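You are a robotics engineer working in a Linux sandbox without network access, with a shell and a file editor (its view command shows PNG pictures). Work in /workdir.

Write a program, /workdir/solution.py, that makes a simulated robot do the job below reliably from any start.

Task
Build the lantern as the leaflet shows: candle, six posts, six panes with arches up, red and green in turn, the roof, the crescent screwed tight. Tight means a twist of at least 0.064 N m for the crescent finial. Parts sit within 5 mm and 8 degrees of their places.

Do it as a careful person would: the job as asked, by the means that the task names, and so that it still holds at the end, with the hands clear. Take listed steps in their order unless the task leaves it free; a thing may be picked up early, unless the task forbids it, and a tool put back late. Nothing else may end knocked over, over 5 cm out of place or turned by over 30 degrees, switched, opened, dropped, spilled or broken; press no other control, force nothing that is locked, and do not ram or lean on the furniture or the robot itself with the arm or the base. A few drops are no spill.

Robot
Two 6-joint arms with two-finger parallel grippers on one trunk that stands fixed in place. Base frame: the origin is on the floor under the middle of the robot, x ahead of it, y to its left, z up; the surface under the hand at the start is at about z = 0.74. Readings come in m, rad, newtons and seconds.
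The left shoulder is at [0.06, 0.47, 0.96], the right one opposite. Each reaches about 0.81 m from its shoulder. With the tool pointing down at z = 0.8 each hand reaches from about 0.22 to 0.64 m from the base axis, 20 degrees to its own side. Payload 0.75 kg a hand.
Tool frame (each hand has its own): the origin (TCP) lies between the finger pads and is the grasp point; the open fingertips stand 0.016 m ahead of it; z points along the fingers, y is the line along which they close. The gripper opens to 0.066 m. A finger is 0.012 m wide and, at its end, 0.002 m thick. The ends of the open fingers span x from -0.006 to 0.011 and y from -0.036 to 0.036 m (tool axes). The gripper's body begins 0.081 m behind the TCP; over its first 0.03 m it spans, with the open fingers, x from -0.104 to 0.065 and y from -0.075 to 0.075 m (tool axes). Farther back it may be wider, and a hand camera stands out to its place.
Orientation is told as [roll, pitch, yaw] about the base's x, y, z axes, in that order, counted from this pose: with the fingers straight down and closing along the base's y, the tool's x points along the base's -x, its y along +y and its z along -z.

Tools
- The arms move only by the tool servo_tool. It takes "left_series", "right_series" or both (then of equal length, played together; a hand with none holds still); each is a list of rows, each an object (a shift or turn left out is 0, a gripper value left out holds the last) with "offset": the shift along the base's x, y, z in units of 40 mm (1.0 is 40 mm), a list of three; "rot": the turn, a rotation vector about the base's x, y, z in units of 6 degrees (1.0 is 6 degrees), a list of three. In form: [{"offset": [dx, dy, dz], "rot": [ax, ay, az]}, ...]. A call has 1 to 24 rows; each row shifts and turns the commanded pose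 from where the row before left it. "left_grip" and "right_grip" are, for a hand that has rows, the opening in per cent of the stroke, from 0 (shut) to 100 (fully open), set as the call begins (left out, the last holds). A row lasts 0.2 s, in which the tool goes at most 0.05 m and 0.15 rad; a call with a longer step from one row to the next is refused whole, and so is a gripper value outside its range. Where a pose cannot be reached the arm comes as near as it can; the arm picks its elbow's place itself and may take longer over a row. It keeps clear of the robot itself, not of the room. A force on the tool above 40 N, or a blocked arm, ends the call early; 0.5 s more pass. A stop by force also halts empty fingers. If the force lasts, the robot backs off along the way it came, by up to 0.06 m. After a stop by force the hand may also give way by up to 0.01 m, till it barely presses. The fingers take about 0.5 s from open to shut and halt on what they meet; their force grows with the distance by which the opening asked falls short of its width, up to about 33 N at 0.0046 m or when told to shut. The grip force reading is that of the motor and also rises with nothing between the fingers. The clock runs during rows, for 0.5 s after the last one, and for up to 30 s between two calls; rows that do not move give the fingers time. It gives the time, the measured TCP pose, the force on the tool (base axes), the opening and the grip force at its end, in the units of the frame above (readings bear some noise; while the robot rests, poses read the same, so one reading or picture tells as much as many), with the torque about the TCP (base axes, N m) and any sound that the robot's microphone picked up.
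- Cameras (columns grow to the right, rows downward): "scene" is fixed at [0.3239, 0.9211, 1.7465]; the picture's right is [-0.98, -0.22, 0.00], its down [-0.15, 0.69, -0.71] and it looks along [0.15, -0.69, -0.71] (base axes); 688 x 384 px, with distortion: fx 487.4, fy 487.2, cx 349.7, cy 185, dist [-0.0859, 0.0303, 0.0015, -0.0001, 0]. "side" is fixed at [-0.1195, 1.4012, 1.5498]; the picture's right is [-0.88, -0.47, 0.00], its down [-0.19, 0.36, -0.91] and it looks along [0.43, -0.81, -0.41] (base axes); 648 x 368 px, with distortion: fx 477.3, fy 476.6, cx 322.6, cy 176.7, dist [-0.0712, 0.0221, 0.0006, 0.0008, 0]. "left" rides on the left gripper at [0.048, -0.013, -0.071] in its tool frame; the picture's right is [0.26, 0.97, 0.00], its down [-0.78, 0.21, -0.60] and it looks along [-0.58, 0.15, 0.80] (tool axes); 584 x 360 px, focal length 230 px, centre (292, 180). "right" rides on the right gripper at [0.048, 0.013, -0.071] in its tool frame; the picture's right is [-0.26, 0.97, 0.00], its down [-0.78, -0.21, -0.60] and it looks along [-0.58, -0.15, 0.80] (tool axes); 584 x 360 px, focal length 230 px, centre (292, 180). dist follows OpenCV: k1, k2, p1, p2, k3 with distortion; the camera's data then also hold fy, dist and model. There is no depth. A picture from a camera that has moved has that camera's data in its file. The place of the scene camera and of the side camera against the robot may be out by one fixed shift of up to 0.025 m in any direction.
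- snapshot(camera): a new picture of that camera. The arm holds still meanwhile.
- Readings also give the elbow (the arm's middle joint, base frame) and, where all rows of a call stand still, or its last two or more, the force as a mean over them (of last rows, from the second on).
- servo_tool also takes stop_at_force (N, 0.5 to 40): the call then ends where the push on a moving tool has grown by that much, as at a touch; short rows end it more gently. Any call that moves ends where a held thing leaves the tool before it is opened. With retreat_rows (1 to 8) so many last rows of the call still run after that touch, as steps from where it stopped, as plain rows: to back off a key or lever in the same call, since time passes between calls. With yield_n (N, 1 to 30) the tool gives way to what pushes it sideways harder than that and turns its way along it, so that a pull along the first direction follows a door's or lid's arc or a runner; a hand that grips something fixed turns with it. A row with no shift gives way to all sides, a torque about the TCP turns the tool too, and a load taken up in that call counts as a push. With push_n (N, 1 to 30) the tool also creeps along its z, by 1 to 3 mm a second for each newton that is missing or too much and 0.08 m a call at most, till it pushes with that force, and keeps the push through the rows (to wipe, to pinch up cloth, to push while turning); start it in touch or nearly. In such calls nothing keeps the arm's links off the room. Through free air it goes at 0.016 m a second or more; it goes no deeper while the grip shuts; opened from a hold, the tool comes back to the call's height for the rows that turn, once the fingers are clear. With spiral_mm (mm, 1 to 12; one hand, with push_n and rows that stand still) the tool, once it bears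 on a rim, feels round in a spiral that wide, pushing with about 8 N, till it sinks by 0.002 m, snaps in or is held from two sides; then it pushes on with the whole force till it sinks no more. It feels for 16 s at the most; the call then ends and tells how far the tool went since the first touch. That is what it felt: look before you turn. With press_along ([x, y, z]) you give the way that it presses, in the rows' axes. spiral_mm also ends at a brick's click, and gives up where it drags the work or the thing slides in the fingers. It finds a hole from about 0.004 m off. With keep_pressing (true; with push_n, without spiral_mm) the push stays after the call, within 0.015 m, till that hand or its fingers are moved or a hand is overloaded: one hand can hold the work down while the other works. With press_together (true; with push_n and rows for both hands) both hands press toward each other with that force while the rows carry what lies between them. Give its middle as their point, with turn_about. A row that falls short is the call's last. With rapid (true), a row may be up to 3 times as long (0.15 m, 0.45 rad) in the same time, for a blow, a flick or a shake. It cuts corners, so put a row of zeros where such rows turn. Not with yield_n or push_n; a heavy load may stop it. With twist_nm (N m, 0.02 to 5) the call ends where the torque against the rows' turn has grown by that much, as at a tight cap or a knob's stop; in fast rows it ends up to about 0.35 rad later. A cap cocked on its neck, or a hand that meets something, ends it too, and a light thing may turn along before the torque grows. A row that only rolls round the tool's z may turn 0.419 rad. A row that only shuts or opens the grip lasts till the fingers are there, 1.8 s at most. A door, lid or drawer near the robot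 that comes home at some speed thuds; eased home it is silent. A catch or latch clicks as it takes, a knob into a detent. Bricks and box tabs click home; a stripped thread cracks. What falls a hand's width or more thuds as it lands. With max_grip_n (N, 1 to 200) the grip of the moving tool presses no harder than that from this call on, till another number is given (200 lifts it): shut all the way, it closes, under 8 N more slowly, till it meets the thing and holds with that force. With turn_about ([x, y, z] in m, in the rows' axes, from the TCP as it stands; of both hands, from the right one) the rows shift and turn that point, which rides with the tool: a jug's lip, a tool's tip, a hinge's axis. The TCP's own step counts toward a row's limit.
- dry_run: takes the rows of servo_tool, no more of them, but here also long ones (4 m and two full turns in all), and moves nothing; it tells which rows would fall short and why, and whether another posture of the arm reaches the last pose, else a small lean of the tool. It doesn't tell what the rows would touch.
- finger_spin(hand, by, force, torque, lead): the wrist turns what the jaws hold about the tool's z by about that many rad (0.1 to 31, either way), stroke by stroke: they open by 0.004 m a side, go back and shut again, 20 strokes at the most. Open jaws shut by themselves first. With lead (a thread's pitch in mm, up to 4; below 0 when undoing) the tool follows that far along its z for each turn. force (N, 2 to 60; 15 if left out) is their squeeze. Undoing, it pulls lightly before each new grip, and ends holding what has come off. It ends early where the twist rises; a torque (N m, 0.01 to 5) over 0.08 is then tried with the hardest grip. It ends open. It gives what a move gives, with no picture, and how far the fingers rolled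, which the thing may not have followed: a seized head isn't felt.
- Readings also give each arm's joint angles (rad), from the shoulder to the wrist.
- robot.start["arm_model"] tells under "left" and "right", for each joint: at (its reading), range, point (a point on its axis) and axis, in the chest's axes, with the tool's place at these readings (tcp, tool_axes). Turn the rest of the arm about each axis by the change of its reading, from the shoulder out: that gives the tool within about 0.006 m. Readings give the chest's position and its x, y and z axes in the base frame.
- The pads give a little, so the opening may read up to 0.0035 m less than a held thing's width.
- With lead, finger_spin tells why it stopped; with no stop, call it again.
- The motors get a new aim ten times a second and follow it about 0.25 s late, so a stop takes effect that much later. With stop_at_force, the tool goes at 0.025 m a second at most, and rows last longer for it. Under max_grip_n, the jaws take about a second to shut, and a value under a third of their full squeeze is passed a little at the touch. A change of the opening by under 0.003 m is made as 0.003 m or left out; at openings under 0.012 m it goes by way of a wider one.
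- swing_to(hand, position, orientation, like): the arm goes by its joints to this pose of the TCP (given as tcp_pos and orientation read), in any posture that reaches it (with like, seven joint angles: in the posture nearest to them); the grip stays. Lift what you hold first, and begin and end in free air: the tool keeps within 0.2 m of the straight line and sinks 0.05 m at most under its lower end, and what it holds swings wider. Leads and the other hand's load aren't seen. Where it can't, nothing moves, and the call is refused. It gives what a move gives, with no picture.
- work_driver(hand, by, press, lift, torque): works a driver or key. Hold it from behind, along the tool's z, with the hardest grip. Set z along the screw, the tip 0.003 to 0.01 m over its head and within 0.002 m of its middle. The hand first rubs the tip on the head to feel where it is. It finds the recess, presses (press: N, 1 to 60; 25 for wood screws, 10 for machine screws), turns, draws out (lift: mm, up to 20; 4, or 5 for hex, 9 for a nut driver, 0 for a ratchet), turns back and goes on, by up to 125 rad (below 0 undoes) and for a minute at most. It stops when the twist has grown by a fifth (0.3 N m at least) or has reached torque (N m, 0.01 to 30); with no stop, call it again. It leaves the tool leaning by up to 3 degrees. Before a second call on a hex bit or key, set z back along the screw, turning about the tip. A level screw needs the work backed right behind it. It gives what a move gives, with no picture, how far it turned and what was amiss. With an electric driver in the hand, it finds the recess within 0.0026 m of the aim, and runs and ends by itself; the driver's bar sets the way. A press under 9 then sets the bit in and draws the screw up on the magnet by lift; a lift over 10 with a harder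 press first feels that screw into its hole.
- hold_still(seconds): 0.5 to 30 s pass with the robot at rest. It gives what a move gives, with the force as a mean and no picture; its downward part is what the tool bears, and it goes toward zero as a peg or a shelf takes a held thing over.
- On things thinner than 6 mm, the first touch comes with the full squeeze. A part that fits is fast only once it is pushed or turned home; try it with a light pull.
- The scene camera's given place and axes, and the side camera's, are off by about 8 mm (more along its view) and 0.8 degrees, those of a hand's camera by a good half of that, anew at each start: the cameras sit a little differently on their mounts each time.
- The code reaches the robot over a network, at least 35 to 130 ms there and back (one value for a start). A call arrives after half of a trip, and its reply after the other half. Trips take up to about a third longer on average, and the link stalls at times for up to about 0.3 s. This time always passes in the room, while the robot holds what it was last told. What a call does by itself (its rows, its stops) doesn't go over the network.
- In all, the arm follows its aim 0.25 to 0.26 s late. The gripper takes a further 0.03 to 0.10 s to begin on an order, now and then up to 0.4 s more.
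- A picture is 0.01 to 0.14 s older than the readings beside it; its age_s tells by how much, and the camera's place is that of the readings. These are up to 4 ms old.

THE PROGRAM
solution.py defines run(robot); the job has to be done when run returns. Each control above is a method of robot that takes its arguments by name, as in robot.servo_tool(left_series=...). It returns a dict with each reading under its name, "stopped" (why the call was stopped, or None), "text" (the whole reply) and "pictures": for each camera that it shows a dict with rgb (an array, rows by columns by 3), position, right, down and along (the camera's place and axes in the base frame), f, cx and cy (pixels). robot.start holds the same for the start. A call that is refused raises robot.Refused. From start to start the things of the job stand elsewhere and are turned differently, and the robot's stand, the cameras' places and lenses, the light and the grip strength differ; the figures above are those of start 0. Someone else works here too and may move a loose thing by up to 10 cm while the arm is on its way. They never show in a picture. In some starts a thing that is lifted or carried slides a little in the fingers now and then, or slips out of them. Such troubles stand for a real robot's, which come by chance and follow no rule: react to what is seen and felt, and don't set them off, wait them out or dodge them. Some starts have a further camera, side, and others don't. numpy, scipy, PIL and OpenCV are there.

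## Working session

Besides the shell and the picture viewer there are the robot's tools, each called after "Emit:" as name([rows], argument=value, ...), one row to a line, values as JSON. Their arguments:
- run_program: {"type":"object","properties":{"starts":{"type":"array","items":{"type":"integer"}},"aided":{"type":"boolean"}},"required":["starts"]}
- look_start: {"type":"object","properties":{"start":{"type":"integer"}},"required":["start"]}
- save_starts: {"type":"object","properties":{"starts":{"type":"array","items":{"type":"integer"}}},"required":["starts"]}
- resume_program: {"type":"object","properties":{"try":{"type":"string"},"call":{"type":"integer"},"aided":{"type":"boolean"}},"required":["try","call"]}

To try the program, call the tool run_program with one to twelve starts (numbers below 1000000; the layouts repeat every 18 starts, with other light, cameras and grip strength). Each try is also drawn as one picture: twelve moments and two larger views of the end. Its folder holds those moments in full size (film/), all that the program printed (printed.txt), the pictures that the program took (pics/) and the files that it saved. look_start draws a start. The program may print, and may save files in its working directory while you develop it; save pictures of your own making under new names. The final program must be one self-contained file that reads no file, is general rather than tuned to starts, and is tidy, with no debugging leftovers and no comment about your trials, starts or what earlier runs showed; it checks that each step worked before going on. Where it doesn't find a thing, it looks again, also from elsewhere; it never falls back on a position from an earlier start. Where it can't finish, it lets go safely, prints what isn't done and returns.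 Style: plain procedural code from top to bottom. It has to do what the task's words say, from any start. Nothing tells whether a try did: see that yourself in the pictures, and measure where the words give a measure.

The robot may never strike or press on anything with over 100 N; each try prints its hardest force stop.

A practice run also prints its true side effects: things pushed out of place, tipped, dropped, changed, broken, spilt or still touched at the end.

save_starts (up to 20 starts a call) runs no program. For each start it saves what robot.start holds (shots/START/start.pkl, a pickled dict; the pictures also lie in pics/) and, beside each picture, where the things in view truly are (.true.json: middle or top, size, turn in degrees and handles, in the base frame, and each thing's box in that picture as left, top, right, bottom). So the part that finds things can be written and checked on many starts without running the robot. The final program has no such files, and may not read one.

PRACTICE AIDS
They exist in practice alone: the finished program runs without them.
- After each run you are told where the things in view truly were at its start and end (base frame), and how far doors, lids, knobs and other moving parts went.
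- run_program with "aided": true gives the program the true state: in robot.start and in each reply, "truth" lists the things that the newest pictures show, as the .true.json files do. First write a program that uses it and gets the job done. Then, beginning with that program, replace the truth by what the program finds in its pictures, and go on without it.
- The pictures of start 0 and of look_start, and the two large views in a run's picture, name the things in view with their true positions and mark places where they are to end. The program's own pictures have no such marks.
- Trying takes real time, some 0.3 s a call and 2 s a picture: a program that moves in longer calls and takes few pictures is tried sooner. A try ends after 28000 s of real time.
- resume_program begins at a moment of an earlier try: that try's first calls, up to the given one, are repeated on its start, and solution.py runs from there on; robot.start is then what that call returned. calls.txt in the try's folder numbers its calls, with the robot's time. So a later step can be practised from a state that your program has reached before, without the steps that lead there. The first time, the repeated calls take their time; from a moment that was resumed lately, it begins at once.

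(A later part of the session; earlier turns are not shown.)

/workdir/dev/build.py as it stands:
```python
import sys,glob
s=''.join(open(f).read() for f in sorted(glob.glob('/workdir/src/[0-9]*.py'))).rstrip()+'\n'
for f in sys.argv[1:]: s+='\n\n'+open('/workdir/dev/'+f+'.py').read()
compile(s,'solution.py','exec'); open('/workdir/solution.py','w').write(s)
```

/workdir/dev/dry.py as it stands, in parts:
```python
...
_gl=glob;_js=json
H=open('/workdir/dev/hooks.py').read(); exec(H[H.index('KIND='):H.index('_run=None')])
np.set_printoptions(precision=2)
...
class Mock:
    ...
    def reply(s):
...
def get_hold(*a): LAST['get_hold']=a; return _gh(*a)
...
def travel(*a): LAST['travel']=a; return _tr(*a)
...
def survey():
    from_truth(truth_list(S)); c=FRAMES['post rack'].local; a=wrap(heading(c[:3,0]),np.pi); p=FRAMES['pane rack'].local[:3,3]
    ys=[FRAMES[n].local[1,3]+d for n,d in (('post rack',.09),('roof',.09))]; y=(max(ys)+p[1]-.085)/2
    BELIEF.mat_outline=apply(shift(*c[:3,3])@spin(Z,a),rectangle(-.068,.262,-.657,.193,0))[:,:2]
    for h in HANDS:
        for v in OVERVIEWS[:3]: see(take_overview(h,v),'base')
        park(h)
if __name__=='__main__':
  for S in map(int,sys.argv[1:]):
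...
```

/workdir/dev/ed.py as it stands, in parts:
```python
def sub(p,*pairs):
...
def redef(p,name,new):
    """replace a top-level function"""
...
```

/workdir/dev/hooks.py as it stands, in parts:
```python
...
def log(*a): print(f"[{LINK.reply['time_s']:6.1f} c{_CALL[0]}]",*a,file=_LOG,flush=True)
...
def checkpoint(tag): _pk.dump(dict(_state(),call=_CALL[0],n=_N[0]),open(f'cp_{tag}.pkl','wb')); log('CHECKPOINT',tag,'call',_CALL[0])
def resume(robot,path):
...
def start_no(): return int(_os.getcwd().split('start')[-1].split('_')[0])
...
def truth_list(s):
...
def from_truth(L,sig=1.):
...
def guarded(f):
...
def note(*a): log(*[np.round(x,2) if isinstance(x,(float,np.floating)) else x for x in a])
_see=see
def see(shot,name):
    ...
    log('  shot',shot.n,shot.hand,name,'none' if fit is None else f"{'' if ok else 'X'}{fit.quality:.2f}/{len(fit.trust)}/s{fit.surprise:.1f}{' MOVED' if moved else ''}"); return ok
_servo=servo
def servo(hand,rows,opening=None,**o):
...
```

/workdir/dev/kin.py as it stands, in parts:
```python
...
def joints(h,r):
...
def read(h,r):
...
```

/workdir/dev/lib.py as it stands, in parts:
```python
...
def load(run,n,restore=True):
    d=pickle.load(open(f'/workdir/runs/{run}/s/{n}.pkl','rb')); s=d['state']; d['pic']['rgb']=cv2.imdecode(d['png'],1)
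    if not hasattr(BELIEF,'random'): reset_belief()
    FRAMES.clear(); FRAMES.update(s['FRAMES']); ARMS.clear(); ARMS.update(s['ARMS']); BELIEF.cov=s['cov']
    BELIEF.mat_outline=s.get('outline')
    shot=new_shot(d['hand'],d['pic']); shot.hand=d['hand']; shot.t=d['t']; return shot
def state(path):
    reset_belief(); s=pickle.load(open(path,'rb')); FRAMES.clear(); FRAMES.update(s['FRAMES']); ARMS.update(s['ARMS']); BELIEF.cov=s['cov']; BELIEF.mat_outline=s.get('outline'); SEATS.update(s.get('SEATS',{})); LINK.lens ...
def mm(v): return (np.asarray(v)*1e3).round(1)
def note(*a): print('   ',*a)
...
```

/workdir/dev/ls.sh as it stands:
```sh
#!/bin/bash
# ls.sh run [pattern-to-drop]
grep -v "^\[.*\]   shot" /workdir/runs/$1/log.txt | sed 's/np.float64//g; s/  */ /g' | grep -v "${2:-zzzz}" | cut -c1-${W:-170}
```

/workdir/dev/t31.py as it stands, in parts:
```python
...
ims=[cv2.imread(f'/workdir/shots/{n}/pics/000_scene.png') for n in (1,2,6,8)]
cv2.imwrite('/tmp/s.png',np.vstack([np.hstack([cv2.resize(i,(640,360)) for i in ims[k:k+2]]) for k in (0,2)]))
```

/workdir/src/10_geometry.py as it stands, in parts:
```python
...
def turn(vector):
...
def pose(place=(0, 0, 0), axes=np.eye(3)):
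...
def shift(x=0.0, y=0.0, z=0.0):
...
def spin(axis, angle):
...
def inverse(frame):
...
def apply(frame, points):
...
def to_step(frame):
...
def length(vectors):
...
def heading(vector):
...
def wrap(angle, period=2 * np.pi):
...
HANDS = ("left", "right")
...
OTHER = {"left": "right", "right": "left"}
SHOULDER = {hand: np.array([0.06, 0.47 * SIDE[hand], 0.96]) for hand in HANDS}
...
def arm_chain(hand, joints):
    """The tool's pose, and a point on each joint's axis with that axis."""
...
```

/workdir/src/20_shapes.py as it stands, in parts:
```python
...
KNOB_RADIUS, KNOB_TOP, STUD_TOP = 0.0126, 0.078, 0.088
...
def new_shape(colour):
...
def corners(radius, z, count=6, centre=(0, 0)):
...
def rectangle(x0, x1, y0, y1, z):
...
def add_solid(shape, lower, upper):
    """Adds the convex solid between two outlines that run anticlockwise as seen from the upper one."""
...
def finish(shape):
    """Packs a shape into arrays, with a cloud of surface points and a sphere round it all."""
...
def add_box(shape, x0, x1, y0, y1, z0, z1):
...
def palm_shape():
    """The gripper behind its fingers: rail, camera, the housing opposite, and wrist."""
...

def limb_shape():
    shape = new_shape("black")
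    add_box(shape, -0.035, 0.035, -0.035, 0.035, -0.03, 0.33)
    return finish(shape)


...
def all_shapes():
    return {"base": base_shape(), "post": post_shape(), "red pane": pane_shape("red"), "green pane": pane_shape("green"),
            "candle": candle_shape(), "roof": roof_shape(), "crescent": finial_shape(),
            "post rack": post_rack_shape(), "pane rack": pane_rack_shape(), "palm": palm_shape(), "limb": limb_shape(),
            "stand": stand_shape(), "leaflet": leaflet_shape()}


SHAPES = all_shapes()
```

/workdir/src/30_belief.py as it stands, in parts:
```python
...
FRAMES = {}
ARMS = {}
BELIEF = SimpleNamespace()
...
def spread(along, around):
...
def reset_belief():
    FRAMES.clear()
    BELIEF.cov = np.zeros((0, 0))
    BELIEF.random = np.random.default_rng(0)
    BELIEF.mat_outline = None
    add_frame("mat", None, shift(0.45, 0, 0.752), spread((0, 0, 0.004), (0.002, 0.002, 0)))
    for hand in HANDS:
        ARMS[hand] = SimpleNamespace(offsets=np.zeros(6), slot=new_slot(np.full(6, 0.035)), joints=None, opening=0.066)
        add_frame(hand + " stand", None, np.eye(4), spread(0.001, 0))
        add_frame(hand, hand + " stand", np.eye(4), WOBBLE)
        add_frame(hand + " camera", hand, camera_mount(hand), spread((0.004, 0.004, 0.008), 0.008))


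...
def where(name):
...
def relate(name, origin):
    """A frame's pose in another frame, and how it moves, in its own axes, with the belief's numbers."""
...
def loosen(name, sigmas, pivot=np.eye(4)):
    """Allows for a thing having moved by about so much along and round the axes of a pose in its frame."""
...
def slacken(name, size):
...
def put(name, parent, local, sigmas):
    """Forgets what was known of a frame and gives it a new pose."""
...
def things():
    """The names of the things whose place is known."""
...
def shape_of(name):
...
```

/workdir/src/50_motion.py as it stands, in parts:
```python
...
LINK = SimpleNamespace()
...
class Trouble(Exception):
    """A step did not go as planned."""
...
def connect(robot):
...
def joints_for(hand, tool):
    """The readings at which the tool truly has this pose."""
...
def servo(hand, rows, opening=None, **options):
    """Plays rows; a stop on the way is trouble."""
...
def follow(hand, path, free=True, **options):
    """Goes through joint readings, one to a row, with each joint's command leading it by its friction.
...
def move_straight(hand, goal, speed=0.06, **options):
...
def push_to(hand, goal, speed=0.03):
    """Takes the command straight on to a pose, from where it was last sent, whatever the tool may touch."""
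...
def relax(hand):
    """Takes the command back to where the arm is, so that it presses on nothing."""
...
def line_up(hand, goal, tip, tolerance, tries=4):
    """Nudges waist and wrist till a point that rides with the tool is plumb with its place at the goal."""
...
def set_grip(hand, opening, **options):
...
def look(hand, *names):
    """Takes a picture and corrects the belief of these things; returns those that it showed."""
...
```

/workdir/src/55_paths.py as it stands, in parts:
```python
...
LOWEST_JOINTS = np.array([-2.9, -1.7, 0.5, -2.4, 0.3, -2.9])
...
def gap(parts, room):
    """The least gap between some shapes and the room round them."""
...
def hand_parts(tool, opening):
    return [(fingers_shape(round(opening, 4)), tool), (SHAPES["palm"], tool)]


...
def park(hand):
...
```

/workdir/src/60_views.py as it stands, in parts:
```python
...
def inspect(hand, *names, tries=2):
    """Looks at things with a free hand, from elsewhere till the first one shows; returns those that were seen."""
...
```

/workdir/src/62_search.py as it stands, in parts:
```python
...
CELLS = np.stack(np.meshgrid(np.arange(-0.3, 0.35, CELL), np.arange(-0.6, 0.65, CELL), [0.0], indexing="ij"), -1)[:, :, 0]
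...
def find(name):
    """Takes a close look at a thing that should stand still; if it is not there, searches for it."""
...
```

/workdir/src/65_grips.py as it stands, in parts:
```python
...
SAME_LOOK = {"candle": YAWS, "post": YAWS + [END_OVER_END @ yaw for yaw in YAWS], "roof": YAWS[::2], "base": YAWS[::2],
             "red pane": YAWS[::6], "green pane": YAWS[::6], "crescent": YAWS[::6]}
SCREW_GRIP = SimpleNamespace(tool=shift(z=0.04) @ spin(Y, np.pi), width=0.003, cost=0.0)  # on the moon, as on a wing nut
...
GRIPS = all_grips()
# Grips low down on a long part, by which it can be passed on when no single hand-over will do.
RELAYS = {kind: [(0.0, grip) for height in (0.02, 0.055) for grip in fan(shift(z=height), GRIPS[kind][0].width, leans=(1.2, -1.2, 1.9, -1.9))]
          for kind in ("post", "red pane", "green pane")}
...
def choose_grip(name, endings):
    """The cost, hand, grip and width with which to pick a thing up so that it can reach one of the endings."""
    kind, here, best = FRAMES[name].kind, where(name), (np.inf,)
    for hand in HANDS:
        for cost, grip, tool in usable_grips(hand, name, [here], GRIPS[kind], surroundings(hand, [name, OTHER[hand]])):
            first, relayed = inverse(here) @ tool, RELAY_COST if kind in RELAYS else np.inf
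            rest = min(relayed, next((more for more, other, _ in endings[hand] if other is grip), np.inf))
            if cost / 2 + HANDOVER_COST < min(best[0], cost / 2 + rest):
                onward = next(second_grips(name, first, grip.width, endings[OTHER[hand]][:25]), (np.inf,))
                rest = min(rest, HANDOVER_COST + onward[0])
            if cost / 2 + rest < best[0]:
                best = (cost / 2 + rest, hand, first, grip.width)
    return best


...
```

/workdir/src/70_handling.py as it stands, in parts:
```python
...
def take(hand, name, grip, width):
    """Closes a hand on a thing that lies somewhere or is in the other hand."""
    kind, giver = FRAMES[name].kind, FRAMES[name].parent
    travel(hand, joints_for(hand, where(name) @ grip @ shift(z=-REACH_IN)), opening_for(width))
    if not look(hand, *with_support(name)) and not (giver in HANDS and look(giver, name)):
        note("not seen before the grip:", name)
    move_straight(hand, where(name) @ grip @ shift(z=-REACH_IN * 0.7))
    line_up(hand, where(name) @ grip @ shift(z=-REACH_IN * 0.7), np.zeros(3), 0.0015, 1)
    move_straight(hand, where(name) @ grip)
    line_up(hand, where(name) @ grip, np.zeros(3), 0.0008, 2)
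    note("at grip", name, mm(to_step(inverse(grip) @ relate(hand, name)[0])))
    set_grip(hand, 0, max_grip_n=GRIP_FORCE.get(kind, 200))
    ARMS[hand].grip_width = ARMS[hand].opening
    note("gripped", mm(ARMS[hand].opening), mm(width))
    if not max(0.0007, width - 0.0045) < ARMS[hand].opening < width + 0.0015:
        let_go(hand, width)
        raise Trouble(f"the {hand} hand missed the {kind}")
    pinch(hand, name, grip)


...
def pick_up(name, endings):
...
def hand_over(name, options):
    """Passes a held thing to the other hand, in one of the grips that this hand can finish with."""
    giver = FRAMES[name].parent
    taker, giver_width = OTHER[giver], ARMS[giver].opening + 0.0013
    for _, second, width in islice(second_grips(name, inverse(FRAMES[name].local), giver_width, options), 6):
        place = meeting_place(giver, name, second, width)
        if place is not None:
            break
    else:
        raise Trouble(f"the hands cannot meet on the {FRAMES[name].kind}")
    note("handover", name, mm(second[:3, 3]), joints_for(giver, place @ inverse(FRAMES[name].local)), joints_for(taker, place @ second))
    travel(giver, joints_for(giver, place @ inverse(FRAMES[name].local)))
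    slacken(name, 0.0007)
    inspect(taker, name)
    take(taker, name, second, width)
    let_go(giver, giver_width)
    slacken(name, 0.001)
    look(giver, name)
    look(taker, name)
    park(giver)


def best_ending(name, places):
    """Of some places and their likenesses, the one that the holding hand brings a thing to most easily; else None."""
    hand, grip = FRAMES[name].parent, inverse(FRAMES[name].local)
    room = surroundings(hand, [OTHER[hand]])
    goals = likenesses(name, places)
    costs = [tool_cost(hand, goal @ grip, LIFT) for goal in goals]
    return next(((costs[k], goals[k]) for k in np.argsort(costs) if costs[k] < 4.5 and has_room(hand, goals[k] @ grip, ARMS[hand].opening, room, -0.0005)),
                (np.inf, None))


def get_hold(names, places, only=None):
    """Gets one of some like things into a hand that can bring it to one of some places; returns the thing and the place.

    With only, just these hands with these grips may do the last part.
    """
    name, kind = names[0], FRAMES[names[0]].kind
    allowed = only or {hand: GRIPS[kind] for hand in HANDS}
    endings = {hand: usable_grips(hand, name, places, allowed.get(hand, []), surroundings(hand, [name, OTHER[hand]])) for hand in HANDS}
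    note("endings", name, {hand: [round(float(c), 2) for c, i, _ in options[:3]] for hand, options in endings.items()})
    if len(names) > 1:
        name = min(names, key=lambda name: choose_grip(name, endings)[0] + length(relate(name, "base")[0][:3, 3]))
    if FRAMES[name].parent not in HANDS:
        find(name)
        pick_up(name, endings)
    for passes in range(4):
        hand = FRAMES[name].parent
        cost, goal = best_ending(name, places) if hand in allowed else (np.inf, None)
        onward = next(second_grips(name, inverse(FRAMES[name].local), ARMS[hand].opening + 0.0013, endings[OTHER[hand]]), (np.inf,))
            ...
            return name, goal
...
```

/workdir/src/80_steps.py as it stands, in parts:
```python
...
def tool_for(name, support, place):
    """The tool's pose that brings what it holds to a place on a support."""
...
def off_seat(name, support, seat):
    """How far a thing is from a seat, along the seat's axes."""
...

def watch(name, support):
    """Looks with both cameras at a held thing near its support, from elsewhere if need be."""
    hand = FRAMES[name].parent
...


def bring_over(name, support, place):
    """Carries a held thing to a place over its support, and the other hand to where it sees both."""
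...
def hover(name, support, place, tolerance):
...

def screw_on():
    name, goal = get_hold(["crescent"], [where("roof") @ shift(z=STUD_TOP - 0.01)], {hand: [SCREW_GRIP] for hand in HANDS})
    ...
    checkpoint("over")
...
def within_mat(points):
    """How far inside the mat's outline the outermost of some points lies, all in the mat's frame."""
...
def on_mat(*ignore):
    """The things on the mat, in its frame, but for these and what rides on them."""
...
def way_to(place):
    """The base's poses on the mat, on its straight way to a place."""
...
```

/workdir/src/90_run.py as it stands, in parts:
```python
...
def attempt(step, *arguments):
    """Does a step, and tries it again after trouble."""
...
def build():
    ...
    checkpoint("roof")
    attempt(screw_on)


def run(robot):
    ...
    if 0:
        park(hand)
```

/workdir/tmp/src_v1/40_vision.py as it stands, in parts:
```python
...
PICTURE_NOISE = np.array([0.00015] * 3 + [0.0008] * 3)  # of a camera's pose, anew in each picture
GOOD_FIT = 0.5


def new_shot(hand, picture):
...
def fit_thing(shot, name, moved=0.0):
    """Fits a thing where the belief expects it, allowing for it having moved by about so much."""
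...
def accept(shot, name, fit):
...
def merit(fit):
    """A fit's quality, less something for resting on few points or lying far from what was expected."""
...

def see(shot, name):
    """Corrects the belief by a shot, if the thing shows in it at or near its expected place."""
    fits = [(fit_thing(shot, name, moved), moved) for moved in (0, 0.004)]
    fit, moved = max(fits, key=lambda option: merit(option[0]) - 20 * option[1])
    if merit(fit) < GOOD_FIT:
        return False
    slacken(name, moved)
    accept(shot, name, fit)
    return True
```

```bash
cd /workdir; for r in 025_start2 025_start5 025_start7; do W=220 bash dev/ls.sh $r | sed -n '/CHECKPOINT candle/,/CHECKPOINT base/p' | grep -v "endings\|Traceback\|File\|\^\|~" | head -24; done; python3 - <<'E'
import pickle
d=pickle.load(open('/workdir/shots/0/start.pkl','rb')); print([k for k in d])
E
grep -h -i "thud\|click\|crack" runs/*/printed.txt runs/*/log.txt | head -3
```

```text
[ 128.6 c82] CHECKPOINT candle call 82
[ 132.2 c84] building place [344. 56. 753.22] [(0.502), (0.598)]
[ 132.2 c84] base grip left -0.56 [-0.65 0.92 1.05 -0.24 1.06 0.93]
[ 145.6 c91] at grip base [ 0.16 0.74 -0.38 -3.98 2.99 -0.45]
[ 146.5 c92] gripped 9.5 9.3
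[ 147.7 c93] lifted [548.97 85.74 754.96] [5.4, -4.0, -12.9]
[ 152.6 c94] drawn [ 1.44 22.02 -3.46 -21.66 14.27 -17.9 ] [18.0, -7.1, -9.4]
[ 160.4 c101] base at [13.96 -7.88 0.09 -0.46 -1.77 25.49]
[ 160.4 c101] TROUBLE move_base the base did not come along
[ 160.4 c102] building place [344. 56. 753.49] [(0.502), (0.598)]
[ 160.4 c102] base grip left -0.83 [-1.01 0.62 1.64 -0.11 0.7 0.2 ]
[ 168.2 c107] at grip base [-0.31 0.39 0.25 1.7 -3.1 5.78]
[ 169.1 c108] gripped 9.5 9.3
[ 170.3 c109] lifted [358.15 64.04 754.2 ] [-0.8, 1.8, -15.1]
[ 171.4 c110] drawn [ 3.37 13. -1.25 -10.03 14.94 7.65] [14.1, -8.6, -11.2]
[ 180.2 c117] base at [ 12.19 -4.26 0.06 -0.03 0.23 -10.71]
[ 180.2 c117] CHECKPOINT base call 117
[ 94.8 c54] CHECKPOINT candle call 54
[ 98.4 c56] building place [380. 74. 751.31] [(0.509), (0.631)]
[ 105.4 c58] pick crescent right lean 0.07 [0. 8.43 9.88] [0.99 0.85 1.21 0.05 1.12 1.63]
[ 116.6 c63] at grip crescent [ 0.47 -0.45 -0.26 6.65 -1.97 -4.18]
[ 117.6 c64] gripped 25.9 25.6
[ 139.6 c77] base grip right -0.05 [ 0.84 0.95 1.1 0.28 0.57 -0.53]
[ 157.6 c86] at grip base [-0.53 -0.32 0.19 -2.01 -5.54 0.01]
[ 158.6 c87] gripped 9.4 9.3
[ 159.8 c88] lifted [535.13 2.82 752.3 ] [13.1, 15.0, -11.3]
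[ 159.8 c89] STOPPED servo_tool stopped in row 17 (right hand): the arm was blocked; the commanded pose is now the measured one
[ 163.7 c89] TROUBLE move_base stopped in row 17 (right hand): the arm was blocked; the commanded pose is now the measured one
 try: f(robot)
 def run(robot): _run(_Rb(robot))
 build()
 attempt(move_base)
 return step(*arguments)
 find("base")
 search(loose)
 worth, _, place = detect(kind, shots)
 shape, floor, best = SHAPES[kind], floor_map(shots)[0], (0, None, None)
KeyError: None

[ 101.8 c58] CHECKPOINT candle call 58
[ 105.6 c60] building place [326. 20. 751.03] [(0.523), (0.558)]
[ 117.1 c63] pick crescent right lean 0.28 [0. 8. 5.5] [ 0.95 0.57 1.81 -0.14 0.48 0.21]
[ 126.0 c69] at grip crescent [ 0.6 0.77 -0.43 -2.1 -3.53 -2.88]
[ 127.5 c70] gripped 26.0 25.6
[ 156.8 c84] base grip right -0.61 [ 0.89 0.91 1.07 0.11 1. -0.82]
[ 169.3 c91] at grip base [ 0.92 0.35 1.13 -1.04 3.8 -0.56]
[ 170.3 c92] gripped 9.3 9.3
[ 171.6 c93] lifted [468.01 -10.33 754.2 ] [-5.9, -8.0, -11.2]
[ 175.4 c94] drawn [ 15.03 -28.57 -3.18 29.94 16.51 41.53] [19.3, 7.0, -8.6]
[ 184.9 c101] base at [ 6.85 -22.41 0.07 2.59 1.43 -41.76]
[ 184.9 c101] TROUBLE move_base the base did not come along
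[ 184.9 c102] building place [338. 32. 752.42] [(0.519), (0.574)]
[ 184.9 c102] base grip left -0.82 [-0.93 0.81 1.24 0.01 1.06 -0.39]
[ 199.2 c109] at grip base [ 0.07 1.21 2.33 -2.53 -0.35 -2.66]
[ 200.3 c110] gripped 9.3 9.3
[ 201.5 c111] lifted [342.27 4.11 752.99] [5.9, -9.0, -13.2]
[ 203.5 c112] drawn [ -0.2 -10.11 -1.8 17.09 5.03 -44.16] [-10.3, 4.1, -3.9]
[ 232.7 c131] detect base 0.75
[ 236.5 c133] base at [ 6.96 -23.23 0.11 -0.46 0.46 392.6 ]
[ 236.5 c133] TROUBLE move_base the base did not come along
[ 236.5 c134] building place [326. 20. 752.52] [(0.523), (0.558)]
[ 236.5 c134] base grip left -0.78 [-1.12 0.77 1.33 0.01 1.02 0.52]
[ 246.8 c139] at grip base [ -0.28 0.31 0.75 -4.91 -11.38 0.27]
['stopped', 'text', 'time_s', 'left_tcp_pos', 'left_orientation', 'left_ft_force', 'left_moment', 'left_gripper_width', 'left_grasp_force', 'left_joint angles', 'left_elbow', 'right_tcp_pos', 'right_orientation', 'right_ft_force', 'right_moment', 'right_gripper_width', 'right_grasp_force', 'right_joint angles', 'right_elbow', 'chest position', 'chest axes', 'pictures', 'arm_model']
[ 423.2 c420] SOUND ['heard: thud, thud']
```

```bash
cd /workdir; awk '$1>=86 && $1<=90' runs/025_start5/servo.txt; echo; awk '$1>=92 && $1<=96' runs/025_start7/servo.txt; echo;  awk '$1>=92 && $1<=96' runs/025_start2/servo.txt; cat > dev/t34.py <<'E'
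exec(open('/workdir/dev/lib.py').read())
for r,calls in (('025_start5',(87,88,89)),('025_start7',(92,93,94,95)),('025_start2',(92,93,94,95))):
    for l in open(f'/workdir/runs/{r}/servo.txt'):
        w=l.split()
        if int(w[0]) in calls:
            v=np.array(w[3:],float); print(r,w[0],w[1],mm(arm_chain(w[1],v[:6])[0][:3,3]),'lag',(v[6:12]-v[:6]-v[12:18]).round(3),v[18:])
E
python3 dev/t34.py
```

```text
86 right 2 0.8359 0.9524 1.0973 0.2943 0.5611 -0.5413 0.8389 0.9484 1.0826 0.2857 0.5689 -0.5294 0.0002 -0.0205 -0.0105 -0.0 -0.001 0.0014 0.0259 -2.9 -3.2 2.3
87 right 1 0.8368 0.9526 1.0969 0.2882 0.5617 -0.5354 0.8389 0.9484 1.0826 0.2857 0.5689 -0.5294 0.0005 -0.0205 -0.0105 -0.0 0.001 0.0014 0.0094 -3.2 -4.2 3.7
88 right 3 0.8363 0.9519 1.0955 0.2817 0.5735 -0.5337 0.8389 0.899 1.0826 0.278 0.5793 -0.5222 0.0005 -0.0205 -0.0105 -0.0 0.001 0.0014 0.0094 13.1 15.0 -11.3
89 right 18 0.8784 0.8253 1.3527 0.5462 0.5237 -0.9459 0.8784 0.8253 1.3527 0.5462 0.5237 -0.9459 0.0005 -0.0205 -0.0105 -0.0 0.001 0.0014 0.0096 -5.4 -3.3 0.1
90 right 1 0.8784 0.8255 1.3527 0.5464 0.5236 -0.9461 0.8784 0.8253 1.3527 0.5462 0.5237 -0.9459 0.0005 -0.0205 -0.0105 -0.0 0.001 0.0014 0.0094 -5.3 -4.6 1.9

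92 right 1 0.8947 0.9152 1.0637 0.1074 0.9994 -0.8175 0.8972 0.9129 1.0473 0.108 0.9923 -0.8188 -0.0004 -0.0194 -0.0098 0.001 -0.0032 -0.0039 0.0093 -3.4 -5.3 4.8
93 right 3 0.8946 0.9141 1.06 0.1027 1.0159 -0.821 0.8923 0.8645 1.0443 0.108 1.015 -0.8161 -0.0004 -0.0194 -0.0098 0.001 -0.0032 -0.0039 0.0093 -5.9 -8.0 -11.2
94 right 16 1.1061 0.7409 1.4085 0.031 0.8083 -0.5361 1.159 0.6932 1.3982 0.0634 0.816 -0.5502 -0.0004 -0.0194 -0.0098 0.001 -0.0032 -0.0039 0.0098 19.3 7.0 -8.6
95 right 3 1.1265 0.738 1.4113 0.0443 0.8068 -0.5355 1.1591 0.7437 1.4011 0.0688 0.7983 -0.5568 -0.0004 -0.0194 -0.0098 0.001 -0.0032 -0.0039 0.0095 8.9 -6.5 11.2
96 right 2 1.1264 0.7374 1.4124 0.0441 0.8062 -0.5345 1.1281 0.7365 1.4011 0.0478 0.8006 -0.5424 -0.0004 -0.0194 -0.0098 0.001 -0.0032 -0.0039 0.0095 -5.1 -11.9 6.8

92 left 1 -0.6567 0.9148 1.0506 -0.2302 1.0633 0.9276 -0.6596 0.9092 1.0314 -0.2334 1.066 0.9246 -0.0008 -0.0225 -0.0159 -0.0016 0.0049 -0.0016 0.0095 -15.5 12.5 1.8
93 left 3 -0.6568 0.9157 1.0478 -0.2295 1.068 0.9267 -0.6595 0.8614 1.0247 -0.2334 1.087 0.9201 -0.0008 -0.0225 -0.0159 -0.0016 0.0049 -0.0016 0.0095 5.4 -4.0 -12.9
94 left 22 -1.0075 0.6116 1.6395 -0.0848 0.7232 0.1963 -1.049 0.5533 1.646 -0.1083 0.7177 0.1899 -0.0008 -0.0225 -0.0159 -0.0016 0.0049 -0.0016 0.0097 18.0 -7.1 -9.4
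95 left 3 -1.0169 0.6082 1.6482 -0.0916 0.7081 0.1918 -1.0487 0.6054 1.6497 -0.1143 0.6966 0.1916 -0.0008 -0.0225 -0.0159 -0.0016 0.0049 -0.0016 0.0097 8.1 7.2 10.8
96 left 2 -1.0159 0.6101 1.6438 -0.0949 0.7142 0.1941 -1.0197 0.6038 1.6393 -0.0957 0.71 0.1916 -0.0008 -0.0225 -0.0159 -0.0016 0.0049 -0.0016 0.0095 -7.1 11.7 5.8
025_start5 87 right [472.   31.8 778.4] lag [ 0.002  0.016 -0.004 -0.003  0.006  0.005] [ 0.0094 -3.2    -4.2     3.7   ]
025_start5 88 right [471.3  30.4 778.1] lag [ 0.002 -0.032 -0.002 -0.004  0.005  0.01 ] [  0.0094  13.1     15.     -11.3   ]
025_start5 89 right [403.6  25.6 779.5] lag [-0.     0.02   0.01   0.    -0.001 -0.001] [ 0.0096 -5.4    -3.3     0.1   ]
025_start7 92 right [410.5  -4.3 780.1] lag [ 0.003  0.017 -0.007 -0.    -0.004  0.003] [ 0.0093 -3.4    -5.3     4.8   ]
025_start7 93 right [409.8  -6.2 781.3] lag [-0.002 -0.03  -0.006  0.004  0.002  0.009] [  0.0093  -5.9     -8.     -11.2   ]
025_start7 94 right [295.5   9.8 780.5] lag [ 0.053 -0.028 -0.     0.031  0.011 -0.01 ] [ 0.0098 19.3     7.     -8.6   ]
025_start7 95 right [283.9  15.2 781.4] lag [ 0.033  0.025 -0.     0.024 -0.005 -0.017] [ 0.0095  8.9    -6.5    11.2   ]
025_start2 92 left [491.5  87.1 785.9] lag [-0.002  0.017 -0.003 -0.002 -0.002 -0.001] [  0.0095 -15.5     12.5      1.8   ]
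025_start2 93 left [491.3  87.2 786.1] lag [-0.002 -0.032 -0.007 -0.002  0.014 -0.005] [  0.0095   5.4     -4.     -12.9   ]
025_start2 94 left [311.2  51.3 785.9] lag [-0.041 -0.036  0.022 -0.022 -0.01  -0.005] [ 0.0097 18.     -7.1    -9.4   ]
025_start2 95 left [306.8  48.4 785.8] lag [-0.031  0.02   0.017 -0.021 -0.016  0.001] [ 0.0097  8.1     7.2    10.8   ]
```

```bash
cd /workdir; cat > /tmp/p.py <<'E'
exec(open('/workdir/dev/ed.py').read())
redef('80','building_place','''
def building_place():
    """Where on the mat the base is best built on: near enough for the left hand to come straight down on the roof."""
    here, room, options = FRAMES["base"].local, on_mat("base", "crescent"), []
    shoulders = [apply(inverse(where("mat")), SHOULDER[hand]) * (1, 1, 0) for hand in HANDS]
    for spot in CELLS[::2, ::2].reshape(-1, 3):
        left, right = length(shoulders - spot)
        if 0.45 < left < 0.6 and right < 0.75 and (inside := within_mat(spot[None])) > 0.058:
            cost = 5 * max(left, 0.505) + right + 2 * max(0, 0.085 - inside)
            options += [(cost + 0.01 * abs(yaw), pose(spot, here[:3, :3]) @ spin(Z, yaw)) for yaw in np.linspace(-0.45, 0.45, 7)]
    margin = min(0.008, gap([(SHAPES["base"], here)], room))
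    return next((place for _, place in sorted(options, key=lambda option: option[0])
                 if all(gap([(SHAPES["base"], on_way)], room) > margin for on_way in way_to(place)[::-1])), here)
''')
E
python3 /tmp/p.py; cat > dev/t35.py <<'E'
src=open('/workdir/dev/dry.py').read(); exec(src[:src.index("if __name__")])
ims=[]
for S in range(18):
    R=Mock(S); connect(R); from_truth(truth_list(S)); c=FRAMES['post rack'].local; a=wrap(heading(c[:3,0]),np.pi)
    BELIEF.mat_outline=apply(shift(*c[:3,3])@spin(Z,a),rectangle(-.068,.262,-.657,.193,0))[:,:2]
    put('candle','base',shift(z=.012),np.zeros(6)); t=time.time(); p=building_place(); t=time.time()-t; f=lambda p:[round(float(length((where('mat')@p)[:2,3]-SHOULDER[h][:2])),3) for h in HANDS]
    w=way_to; way_to=lambda p:[p]; q=building_place(); way_to=w
    print(S,f(p),'inside %.3f'%within_mat(p[None,:3,3]),'any path',f(q),'t %.1f'%t)
    if S in (0,17,8,15):
        im=np.full((420,320,3),255,np.uint8); P=lambda p:((np.c_[-(p[:,1]-.12)*700+160,-(p[:,0]-.48)*700+210])*16).astype(np.int32)
        for t,T in [(t,where(t)) for t in things()]+[('base',where('mat')@p)]:
            for _,v in shape_of(t).solids: cv2.polylines(im,[cv2.convexHull(P(apply(T,v)))],1,(0,0,0),1,cv2.LINE_AA,4)
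        cv2.polylines(im,[P(apply(where('mat'),np.c_[BELIEF.mat_outline,np.zeros(4)]))],1,(255,0,0),1,cv2.LINE_AA,4); cv2.putText(im,str(S),(5,20),0,.7,(0,0,0)); ims.append(im)
cv2.imwrite('/tmp/s.png',np.hstack(ims))
E
python3 dev/t35.py
```

```text
0 [0.528, 0.669] inside 0.062 any path [0.528, 0.669] t 0.8
1 [0.502, 0.666] inside 0.085 any path [0.502, 0.666] t 0.2
2 [0.501, 0.603] inside 0.087 any path [0.501, 0.603] t 0.3
3 [0.511, 0.574] inside 0.060 any path [0.511, 0.574] t 0.8
4 [0.505, 0.634] inside 0.082 any path [0.505, 0.634] t 0.2
5 [0.503, 0.65] inside 0.083 any path [0.503, 0.65] t 0.2
6 [0.505, 0.634] inside 0.071 any path [0.505, 0.634] t 0.3
7 [0.51, 0.563] inside 0.059 any path [0.51, 0.563] t 0.7
8 [0.518, 0.599] inside 0.058 any path [0.518, 0.599] t 1.3
9 [0.506, 0.598] inside 0.084 any path [0.506, 0.598] t 0.2
10 [0.503, 0.595] inside 0.082 any path [0.503, 0.595] t 0.2
11 [0.503, 0.716] inside 0.081 any path [0.503, 0.716] t 0.2
12 [0.507, 0.617] inside 0.059 any path [0.507, 0.617] t 0.5
13 [0.505, 0.634] inside 0.061 any path [0.505, 0.634] t 0.3
14 [0.503, 0.658] inside 0.080 any path [0.503, 0.658] t 0.2
15 [0.512, 0.612] inside 0.062 any path [0.512, 0.612] t 0.7
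16 [0.506, 0.579] inside 0.075 any path [0.506, 0.579] t 0.3
17 [0.537, 0.651] inside 0.060 any path [0.537, 0.651] t 1.0
```

View /tmp/s.png

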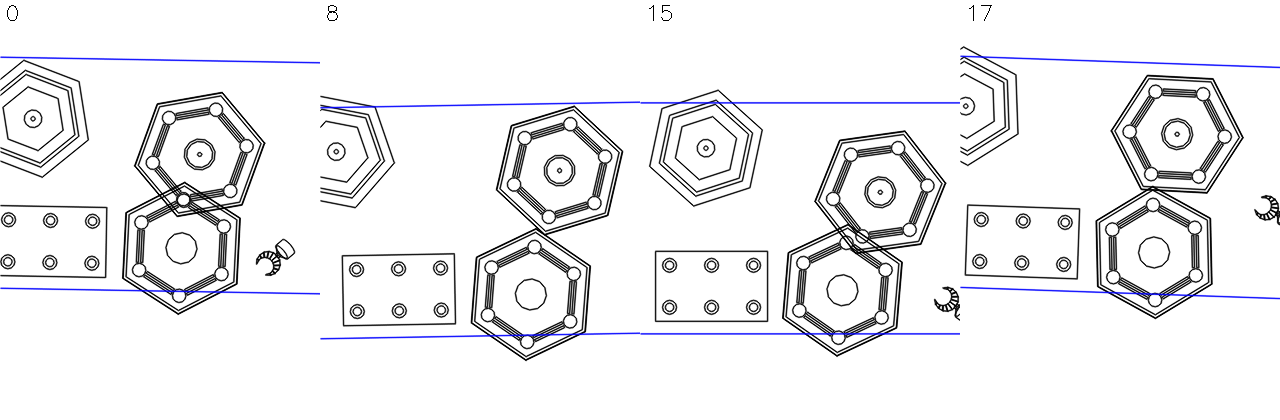

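```bash
cd /workdir; cat > src/85_screw.py <<'E'
# ---------------------------------------------------------------- screwing the crescent on

PITCH = 0.001
THREAD_TOP = 0.0085  # a nut lower than this above the knob has the stud in its hole
MOON_OPENING = 0.046  # open fingers pass round the moon
STROKE_END = 2.7  # the wrist's angle at the end of a stroke
TIGHT = 0.22  # N m at the wrist's motor: the twist asked for, the joint's friction and the reading's noise, with room to spare


def on_stud(height):
    """The crescent's pose on the roof, turned as it is now, with its nut so high above the knob."""
    return shift(z=KNOB_TOP + height) @ spin(Z, heading(relate("crescent", "roof")[0][:3, 0]))


def nut_height():
    return relate("crescent", "roof")[0][2, 3] - KNOB_TOP


def screwing_hand():
    """The hand that can come straight down on the lantern's top."""
    tool = where("roof") @ shift(z=STUD_TOP + 0.015) @ SCREW_GRIP.tool
    hand = max(HANDS, key=lambda hand: joints_for(hand, tool)[2])
    if joints_for(hand, tool)[2] < LOWEST_JOINTS[2]:
        raise Trouble("the lantern's top is out of reach")
    return hand


def get_moon(hand):
    """Gets the crescent's moon between a hand's fingers, with the nut's axis along them."""
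    endings = {hand: [(0.0, SCREW_GRIP, None)], OTHER[hand]: []}
    if FRAMES["crescent"].parent not in HANDS:
        find("crescent")
        pick_up("crescent", endings)
    for _ in range(4):
        local = FRAMES["crescent"].local
        if FRAMES["crescent"].parent != hand:
            hand_over("crescent", endings[hand])
        elif ARMS[hand].opening < 0.005 and local[2, 2] < -np.cos(0.07) and length(local[:2, 3]) < 0.005:
            return
        else:
            hand_over("crescent", [(grip.cost, grip) for grip in GRIPS["crescent"][1:]])
    raise Trouble("the crescent does not come straight into the fingers")


def roll(hand, angle):
    """Turns the wrist about the fingers and nothing else."""
    count = 1 + int(abs(angle) / 0.145)
    follow(hand, [ARMS[hand].sent + np.eye(6)[5] * angle * (step + 1) / count for step in range(count)], free=False)


def twist(hand):
    """The torque with which the wrist turns clockwise."""
    return np.dot(LINK.reply[hand + "_moment"], -where(hand)[:3, 2])


def leave_moon(hand, height):
    """Opens the fingers on a crescent that sits on the stud."""
    place = on_stud(height)
    relax(hand)
    set_grip(hand, MOON_OPENING)
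    put("crescent", "roof", place, spread((0.0003, 0.0003, 0.0007), (0.01, 0.01, 0.08)))
    loosen("roof", spread((0.001, 0.001, 0.0003), (0.003, 0.003, 0.04)))


def start_thread():
    """Sets the crescent on the stud and gives it its first half turn."""
    hand = screwing_hand()
    get_moon(hand)
    over = on_stud(0.026)
    over = over @ spin(Z, joints_for(hand, tool_for("crescent", "roof", over))[5] - STROKE_END + np.pi)
    ARMS[hand].palm = "turning palm"
    bring_over("crescent", "roof", over)
    for _ in range(5):
        hover("crescent", "roof", on_stud(0.016), 0.0005)
        note("hover", mm(off_seat("crescent", "roof", on_stud(0))))
        for height in (0.009, 0.002):
            push_to(hand, tool_for("crescent", "roof", on_stud(height)))
        slacken("crescent", 0.001)
        watch(hand, "crescent", "roof")
        note("down", mm(off_seat("crescent", "roof", on_stud(0))))
        if nut_height() < THREAD_TOP and length(off_seat("crescent", "roof", on_stud(0))[:2]) < 0.0025:
            break
        relax(hand)
        move_straight(hand, shift(z=0.014) @ where(hand), 0.04)
    else:
        raise Trouble("the crescent does not go onto the stud")
    height, pressed = nut_height(), on_stud(nut_height() - 0.004)
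    follow(hand, [joints_for(hand, tool_for("crescent", "roof", pressed @ spin(Z, -angle)))
                  for angle in np.linspace(0, np.pi, 25)], free=False)
    leave_moon(hand, height - PITCH / 2)


def take_moon(hand):
    """Turns an open hand back and closes it on the moon of the crescent on the stud."""
    arm = ARMS[hand]
    grip = min((same @ SCREW_GRIP.tool for same in SAME_LOOK["crescent"]),
               key=lambda grip: wrap(joints_for(hand, where("crescent") @ grip)[5] + STROKE_END - np.pi))
    goal = joints_for(hand, where("crescent") @ grip)
    if length((where("crescent") @ grip - where(hand))[:3, 3]) > 0.008:
        travel(hand, goal, MOON_OPENING)
    else:
        roll(hand, goal[5] - arm.joints[5])
    watch(hand, "crescent", "roof")
    move_straight(hand, where("crescent") @ grip)
    line_up(hand, where("crescent") @ grip, np.zeros(3), 0.0007, 2)
    note("moon", mm(nut_height()), mm(to_step(inverse(grip) @ relate(hand, "crescent")[0])), "roof", roof_turn())
    set_grip(hand, 0)
    if not 0.0007 < arm.opening < 0.0065:
        set_grip(hand, MOON_OPENING)
        raise Trouble(f"the {hand} hand missed the moon")


def turn_moon(hand, angle):
    """Turns the crescent clockwise."""
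    before = ARMS[hand].joints[5]
    roll(hand, angle)
    turned = ARMS[hand].joints[5] - before
    FRAMES["crescent"].local = FRAMES["crescent"].local @ spin(Z, -turned) @ shift(z=-PITCH * turned / (2 * np.pi))


def roof_turn():
    """How far the roof is turned anticlockwise from its seat."""
    return wrap(heading(relate("roof", "base")[0][:3, 0]), np.pi / 3)


def tighten():
    """Screws the crescent down, half a turn at a time and slowly at the end, till the twist is there."""
    hand = screwing_hand()
    ARMS[hand].palm = "turning palm"
    for _ in range(20):
        take_moon(hand)
        if nut_height() > 0.005:
            push_to(hand, shift(z=-0.003) @ where(hand))
        while ARMS[hand].joints[5] < STROKE_END - 0.05 and twist(hand) < TIGHT:
            turn_moon(hand, min(0.16 if nut_height() < 0.002 else 1.1, STROKE_END - ARMS[hand].sent[5]))
            note("  turn", ARMS[hand].joints[5], twist(hand), mm(ARMS[hand].opening))
        tight = twist(hand) >= TIGHT
        leave_moon(hand, max(nut_height(), 0))
        if tight:
            watch(hand, "crescent", "roof")
            note("tight", mm(nut_height()), roof_turn())
            if nut_height() < 0.002:
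                return
    raise Trouble("the crescent does not come tight")


def straighten_roof():
    """Tightening drags the roof round on its posts; a far smaller twist turns it back."""
    hand = screwing_hand()
    for _ in range(3):
        look(OTHER[hand], "base", "roof")
        if abs(roof_turn()) < 0.05:
            return
        take_moon(hand)
        back, before = roof_turn(), heading(on_stud(0)[:3, 0])
        roll(hand, back)
        note("  back", back, twist(hand))
        FRAMES["roof"].local = FRAMES["roof"].local @ spin(Z, -back)
        leave_moon(hand, nut_height())
        watch(hand, "crescent", "roof")
        note("straightened", roof_turn(), wrap(heading(on_stud(0)[:3, 0]) - before))
        if wrap(heading(on_stud(0)[:3, 0]) - before) > 0.06:
            tighten()


E
cat > /tmp/p.py <<'E'
exec(open('/workdir/dev/ed.py').read())
redef('80','screw_on','')
redef('80','watch','''
def watch(hand, name, support):
    """Looks with both cameras at a thing that a hand works on and at its support, from elsewhere if need be."""
    seen = {*look(hand, support, name), *look(OTHER[hand], support, name)}
    for size in (0.002, 0.006):
        for missing in {name, support} - seen:
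            slacken(missing, size)
            seen |= inspect(OTHER[hand], missing, *{name, support} - {missing})
    if {name, support} - seen:
        raise Trouble(f"the {FRAMES[name].kind} cannot be seen over the {support}")
''')
sub('80','    watch(name, support)\n','    watch(hand, name, support)\n')
sub('70','def get_hold(names, places, only=None):','def get_hold(names, places):',
'''returns the thing and the place.

    With only, just these hands with these grips may do the last part.
    """''','returns the thing and the place."""',
'''    allowed = only or {hand: GRIPS[kind] for hand in HANDS}
''','','allowed.get(hand, [])','GRIPS[kind]','best_ending(name, places) if hand in allowed else (np.inf, None)','best_ending(name, places)')
sub('30','opening=0.066)','opening=0.066, palm="palm")','(SHAPES["palm"], tool)]','(SHAPES[ARMS[hand].palm], tool)]')
sub('20','def limb_shape():','''def turning_palm_shape():
    """The room that the gripper needs to turn about its fingers."""
    shape = new_shape("black")
    add_solid(shape, corners(0.125, -0.15, 12), corners(0.125, -0.081, 12))
    add_solid(shape, corners(0.075, -0.081, 12), corners(0.075, -0.05, 12))
    add_box(shape, -0.036, 0.036, -0.036, 0.036, -0.23, -0.15)
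    return finish(shape)


def limb_shape():''','"palm": palm_shape(), "limb": limb_shape(),\n            "stand"','"palm": palm_shape(),\n            "turning palm": turning_palm_shape(), "limb": limb_shape(), "stand"')
sub('90','    attempt(screw_on)\n','''    attempt(start_thread)
    checkpoint("started")
    attempt(tighten)
    checkpoint("tight")
    attempt(straighten_roof)
''','''    if 0:
        park(hand)''','''    for hand in HANDS:
        ARMS[hand].palm = "palm"
    for hand in HANDS:
        park(hand)''')
sub('/workdir/dev/hooks.py',"BELIEF.mat_outline=s.get('outline');","[vars(a).setdefault('palm','palm') for a in ARMS.values()]; BELIEF.mat_outline=s.get('outline');")
sub('/workdir/dev/lib.py',"    BELIEF.mat_outline=s.get('outline')\n","    BELIEF.mat_outline=s.get('outline'); [vars(a).setdefault('palm','palm') for a in ARMS.values()]\n","LINK.lenses=pickle","[vars(a).setdefault('palm','palm') for a in ARMS.values()]; LINK.lenses=pickle")
E
python3 /tmp/p.py; cat > dev/e13.py <<'E'
def run(robot):
    s=start_no(); resume(robot,f'/workdir/runs/027_start{s}/cp_crescent.pkl')
    attempt(start_thread); checkpoint('started'); attempt(tighten); checkpoint('tight'); attempt(straighten_roof); checkpoint('straight')
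    for hand in HANDS: ARMS[hand].palm='palm'
    for hand in HANDS: park(hand)
run=guarded(run)
E
python3 dev/build.py hooks e13
```

```text
(no output)
```

```bash
cd /workdir; cat > /tmp/p.py <<'E'
exec(open('/workdir/dev/ed.py').read())
redef('40','see','''
def see(shot, name):
    """Corrects the belief by a shot, if the thing shows in it at or near its expected place."""
    fit, nudged = fit_thing(shot, name), fit_thing(shot, name, NUDGE)
    if nudged and merit(nudged) - 0.04 - 4 / len(nudged.trust) > merit(fit):
        fit = nudged
    log_fit(shot, name, fit, fit is nudged)
    if merit(fit) < GOOD_FIT:
        return False
    if fit is nudged:
        slacken(name, NUDGE)
    accept(shot, name, fit)
    return True
''')
sub('40','GOOD_FIT = 0.5\n','GOOD_FIT = 0.5\nNUDGE = 0.004  # how far a thing may have moved unnoticed and still be fitted\n')
sub('70','''    look(giver, name)
    look(taker, name)
''','''    look(taker, name)
    look(giver, name)
''')
h=open('/workdir/dev/hooks.py').read(); a=h.index('_see=see'); b=h.index('_servo=servo')
open('/workdir/dev/hooks.py','w').write(h[:a]+'''def log_fit(shot,name,fit,moved):
    log('  shot',shot.n,shot.hand,name,'none' if fit is None else f"{'' if merit(fit)>=GOOD_FIT else 'X'}{fit.quality:.2f}/{len(fit.trust)}/s{fit.surprise:.1f}{' MOVED' if moved else ''}")
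'''+h[b:])
open('/workdir/dev/lib.py','a').write("def log_fit(shot,name,fit,moved): pass\n")
E
python3 /tmp/p.py; python3 dev/build.py hooks e13
```

```text
(no output)
```

Emit:
resume_program(try="027_start2", call=858)

```text
start 2: the program ran to its end; ended at 1148 s after 7 calls; force stops 0; side effects: lantern pane3 on the floor; picture: runs/031_start2/film.png
truly, at the start (base frame, m): lantern base middle [0.546, 0.086, 0.768], turned -87.0 degrees; battery candle middle [0.328, 0.202, 0.785], turned 64.0 degrees; brass post middle [0.311, 0.401, 0.817], turned -92.0 degrees; red pane middle [0.326, -0.087, 0.816], turned -92.0 degrees; brass post middle [0.309, 0.341, 0.817], turned -92.0 degrees; green pane middle [0.401, -0.09, 0.816], turned -92.0 degrees; brass post middle [0.306, 0.281, 0.817], turned -92.0 degrees; red pane middle [0.476, -0.093, 0.816], turned -92.0 degrees; brass post middle [0.371, 0.399, 0.817], turned -92.0 degrees; green pane middle [0.323, -0.172, 0.816], turned -92.0 degrees; brass post middle [0.369, 0.339, 0.817], turned -92.0 degrees; red pane middle [0.397, -0.175, 0.816], turned -92.0 degrees; brass post middle [0.366, 0.279, 0.817], turned -92.0 degrees; green pane middle [0.472, -0.178, 0.816], turned -92.0 degrees; lantern roof middle [0.505, 0.394, 0.796], turned 70.0 degrees; crescent finial middle [0.577, -0.133, 0.761], turned -154.0 degrees
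truly, at the end (base frame, m): lantern base middle [0.353, 0.061, 0.768], turned -69.0 degrees; battery candle middle [0.35, 0.064, 0.8], turned 10.0 degrees; brass post middle [0.328, 0.124, 0.821], turned -129.0 degrees; brass post middle [0.395, 0.114, 0.821], turned -97.0 degrees; red pane middle [0.307, 0.098, 0.82], turned -129.0 degrees; brass post middle [0.286, 0.071, 0.821], turned -156.0 degrees; brass post middle [0.311, 0.008, 0.821], turned -177.0 degrees; red pane middle [0.344, 0.003, 0.82], turned 171.0 degrees; brass post middle [0.378, -0.002, 0.821], turned -127.0 degrees; green pane middle [0.362, 0.119, 0.82], turned -9.0 degrees; lantern roof middle [0.354, 0.062, 0.911], turned 52.0 degrees; crescent finial middle [0.546, -0.142, 0.762], turned -159.0 degrees; yellow napkin middle [0.686, -0.494, 0.758], its own corners [[0.655, -0.517, 0.741], [0.572, -0.458, 0.753], [0.761, -0.522, 0.758], [0.783, -0.56, 0.741]], 20% lying open; white pane holder middle [0.398, -0.133, 0.764], turned -92.0 degrees; blue prep board middle [0.428, 0.106, 0.746], turned -92.0 degrees; white post holder middle [0.337, 0.339, 0.765], turned -92.0 degrees
FAILED <run_path>.Trouble: the right arm did not get where it was sent
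```

```bash
cd /workdir; W=200 bash dev/ls.sh 031_start2 | cut -d']' -f2- | awk '/ turn/{printf "%s/%s ", $2,$3; next} {print}'
```

```text
 handover crescent [ 6.94 -0. 2.01] [-1.1 0.21 1.45 0.2 0.9 -0.39] [ 0.65 0.79 1.27 1.7 1.77 -2.09]
 TROUBLE start_thread the right arm did not get where it was sent
 LOST crescent
 TROUBLE start_thread the right arm did not get where it was sent
 TROUBLE start_thread the right arm did not get where it was sent
 TROUBLE start_thread the right arm did not get where it was sent
 Traceback (most recent call last):
 File "solution.py", line 2187, in g
 try: f(robot)
 ~^^^^^^^
 File "solution.py", line 2202, in run
 attempt(start_thread); checkpoint('started'); attempt(tighten); checkpoint('tight'); attempt(straighten_roof); checkpoint('straight')
 ~~~~~~~^^^^^^^^^^^^^^
 File "solution.py", line 2083, in attempt
 return step(*arguments)
 File "solution.py", line 1964, in start_thread
 get_moon(hand)
 ~~~~~~~~^^^^^^
 File "solution.py", line 1928, in get_moon
 find("crescent")
 ~~~~^^^^^^^^^^^^
 File "solution.py", line 1408, in find
 search(loose)
 ~~~~~~^^^^^^^
 File "solution.py", line 1374, in search

 ~~~~~~~~~~~~~^^^^^^^^^^^^
 File "solution.py", line 1330, in take_overview
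 travel(hand, overview(hand, *view), FULL_OPENING)
 ~~~~~~^^^^^^^^^^^^^^^^^^^^^^^^^^^^^^^^^^^^^^^^^^^
 File "solution.py", line 1112, in travel
 follow(hand, path, opening=opening)
 ~~~~~~^^^^^^^^^^^^^^^^^^^^^^^^^^^^^
 File "solution.py", line 909, in follow
 raise Trouble(f"the {hand} arm did not get where it was sent")
<run_path>.Trouble: the right arm did not get where it was sent
```

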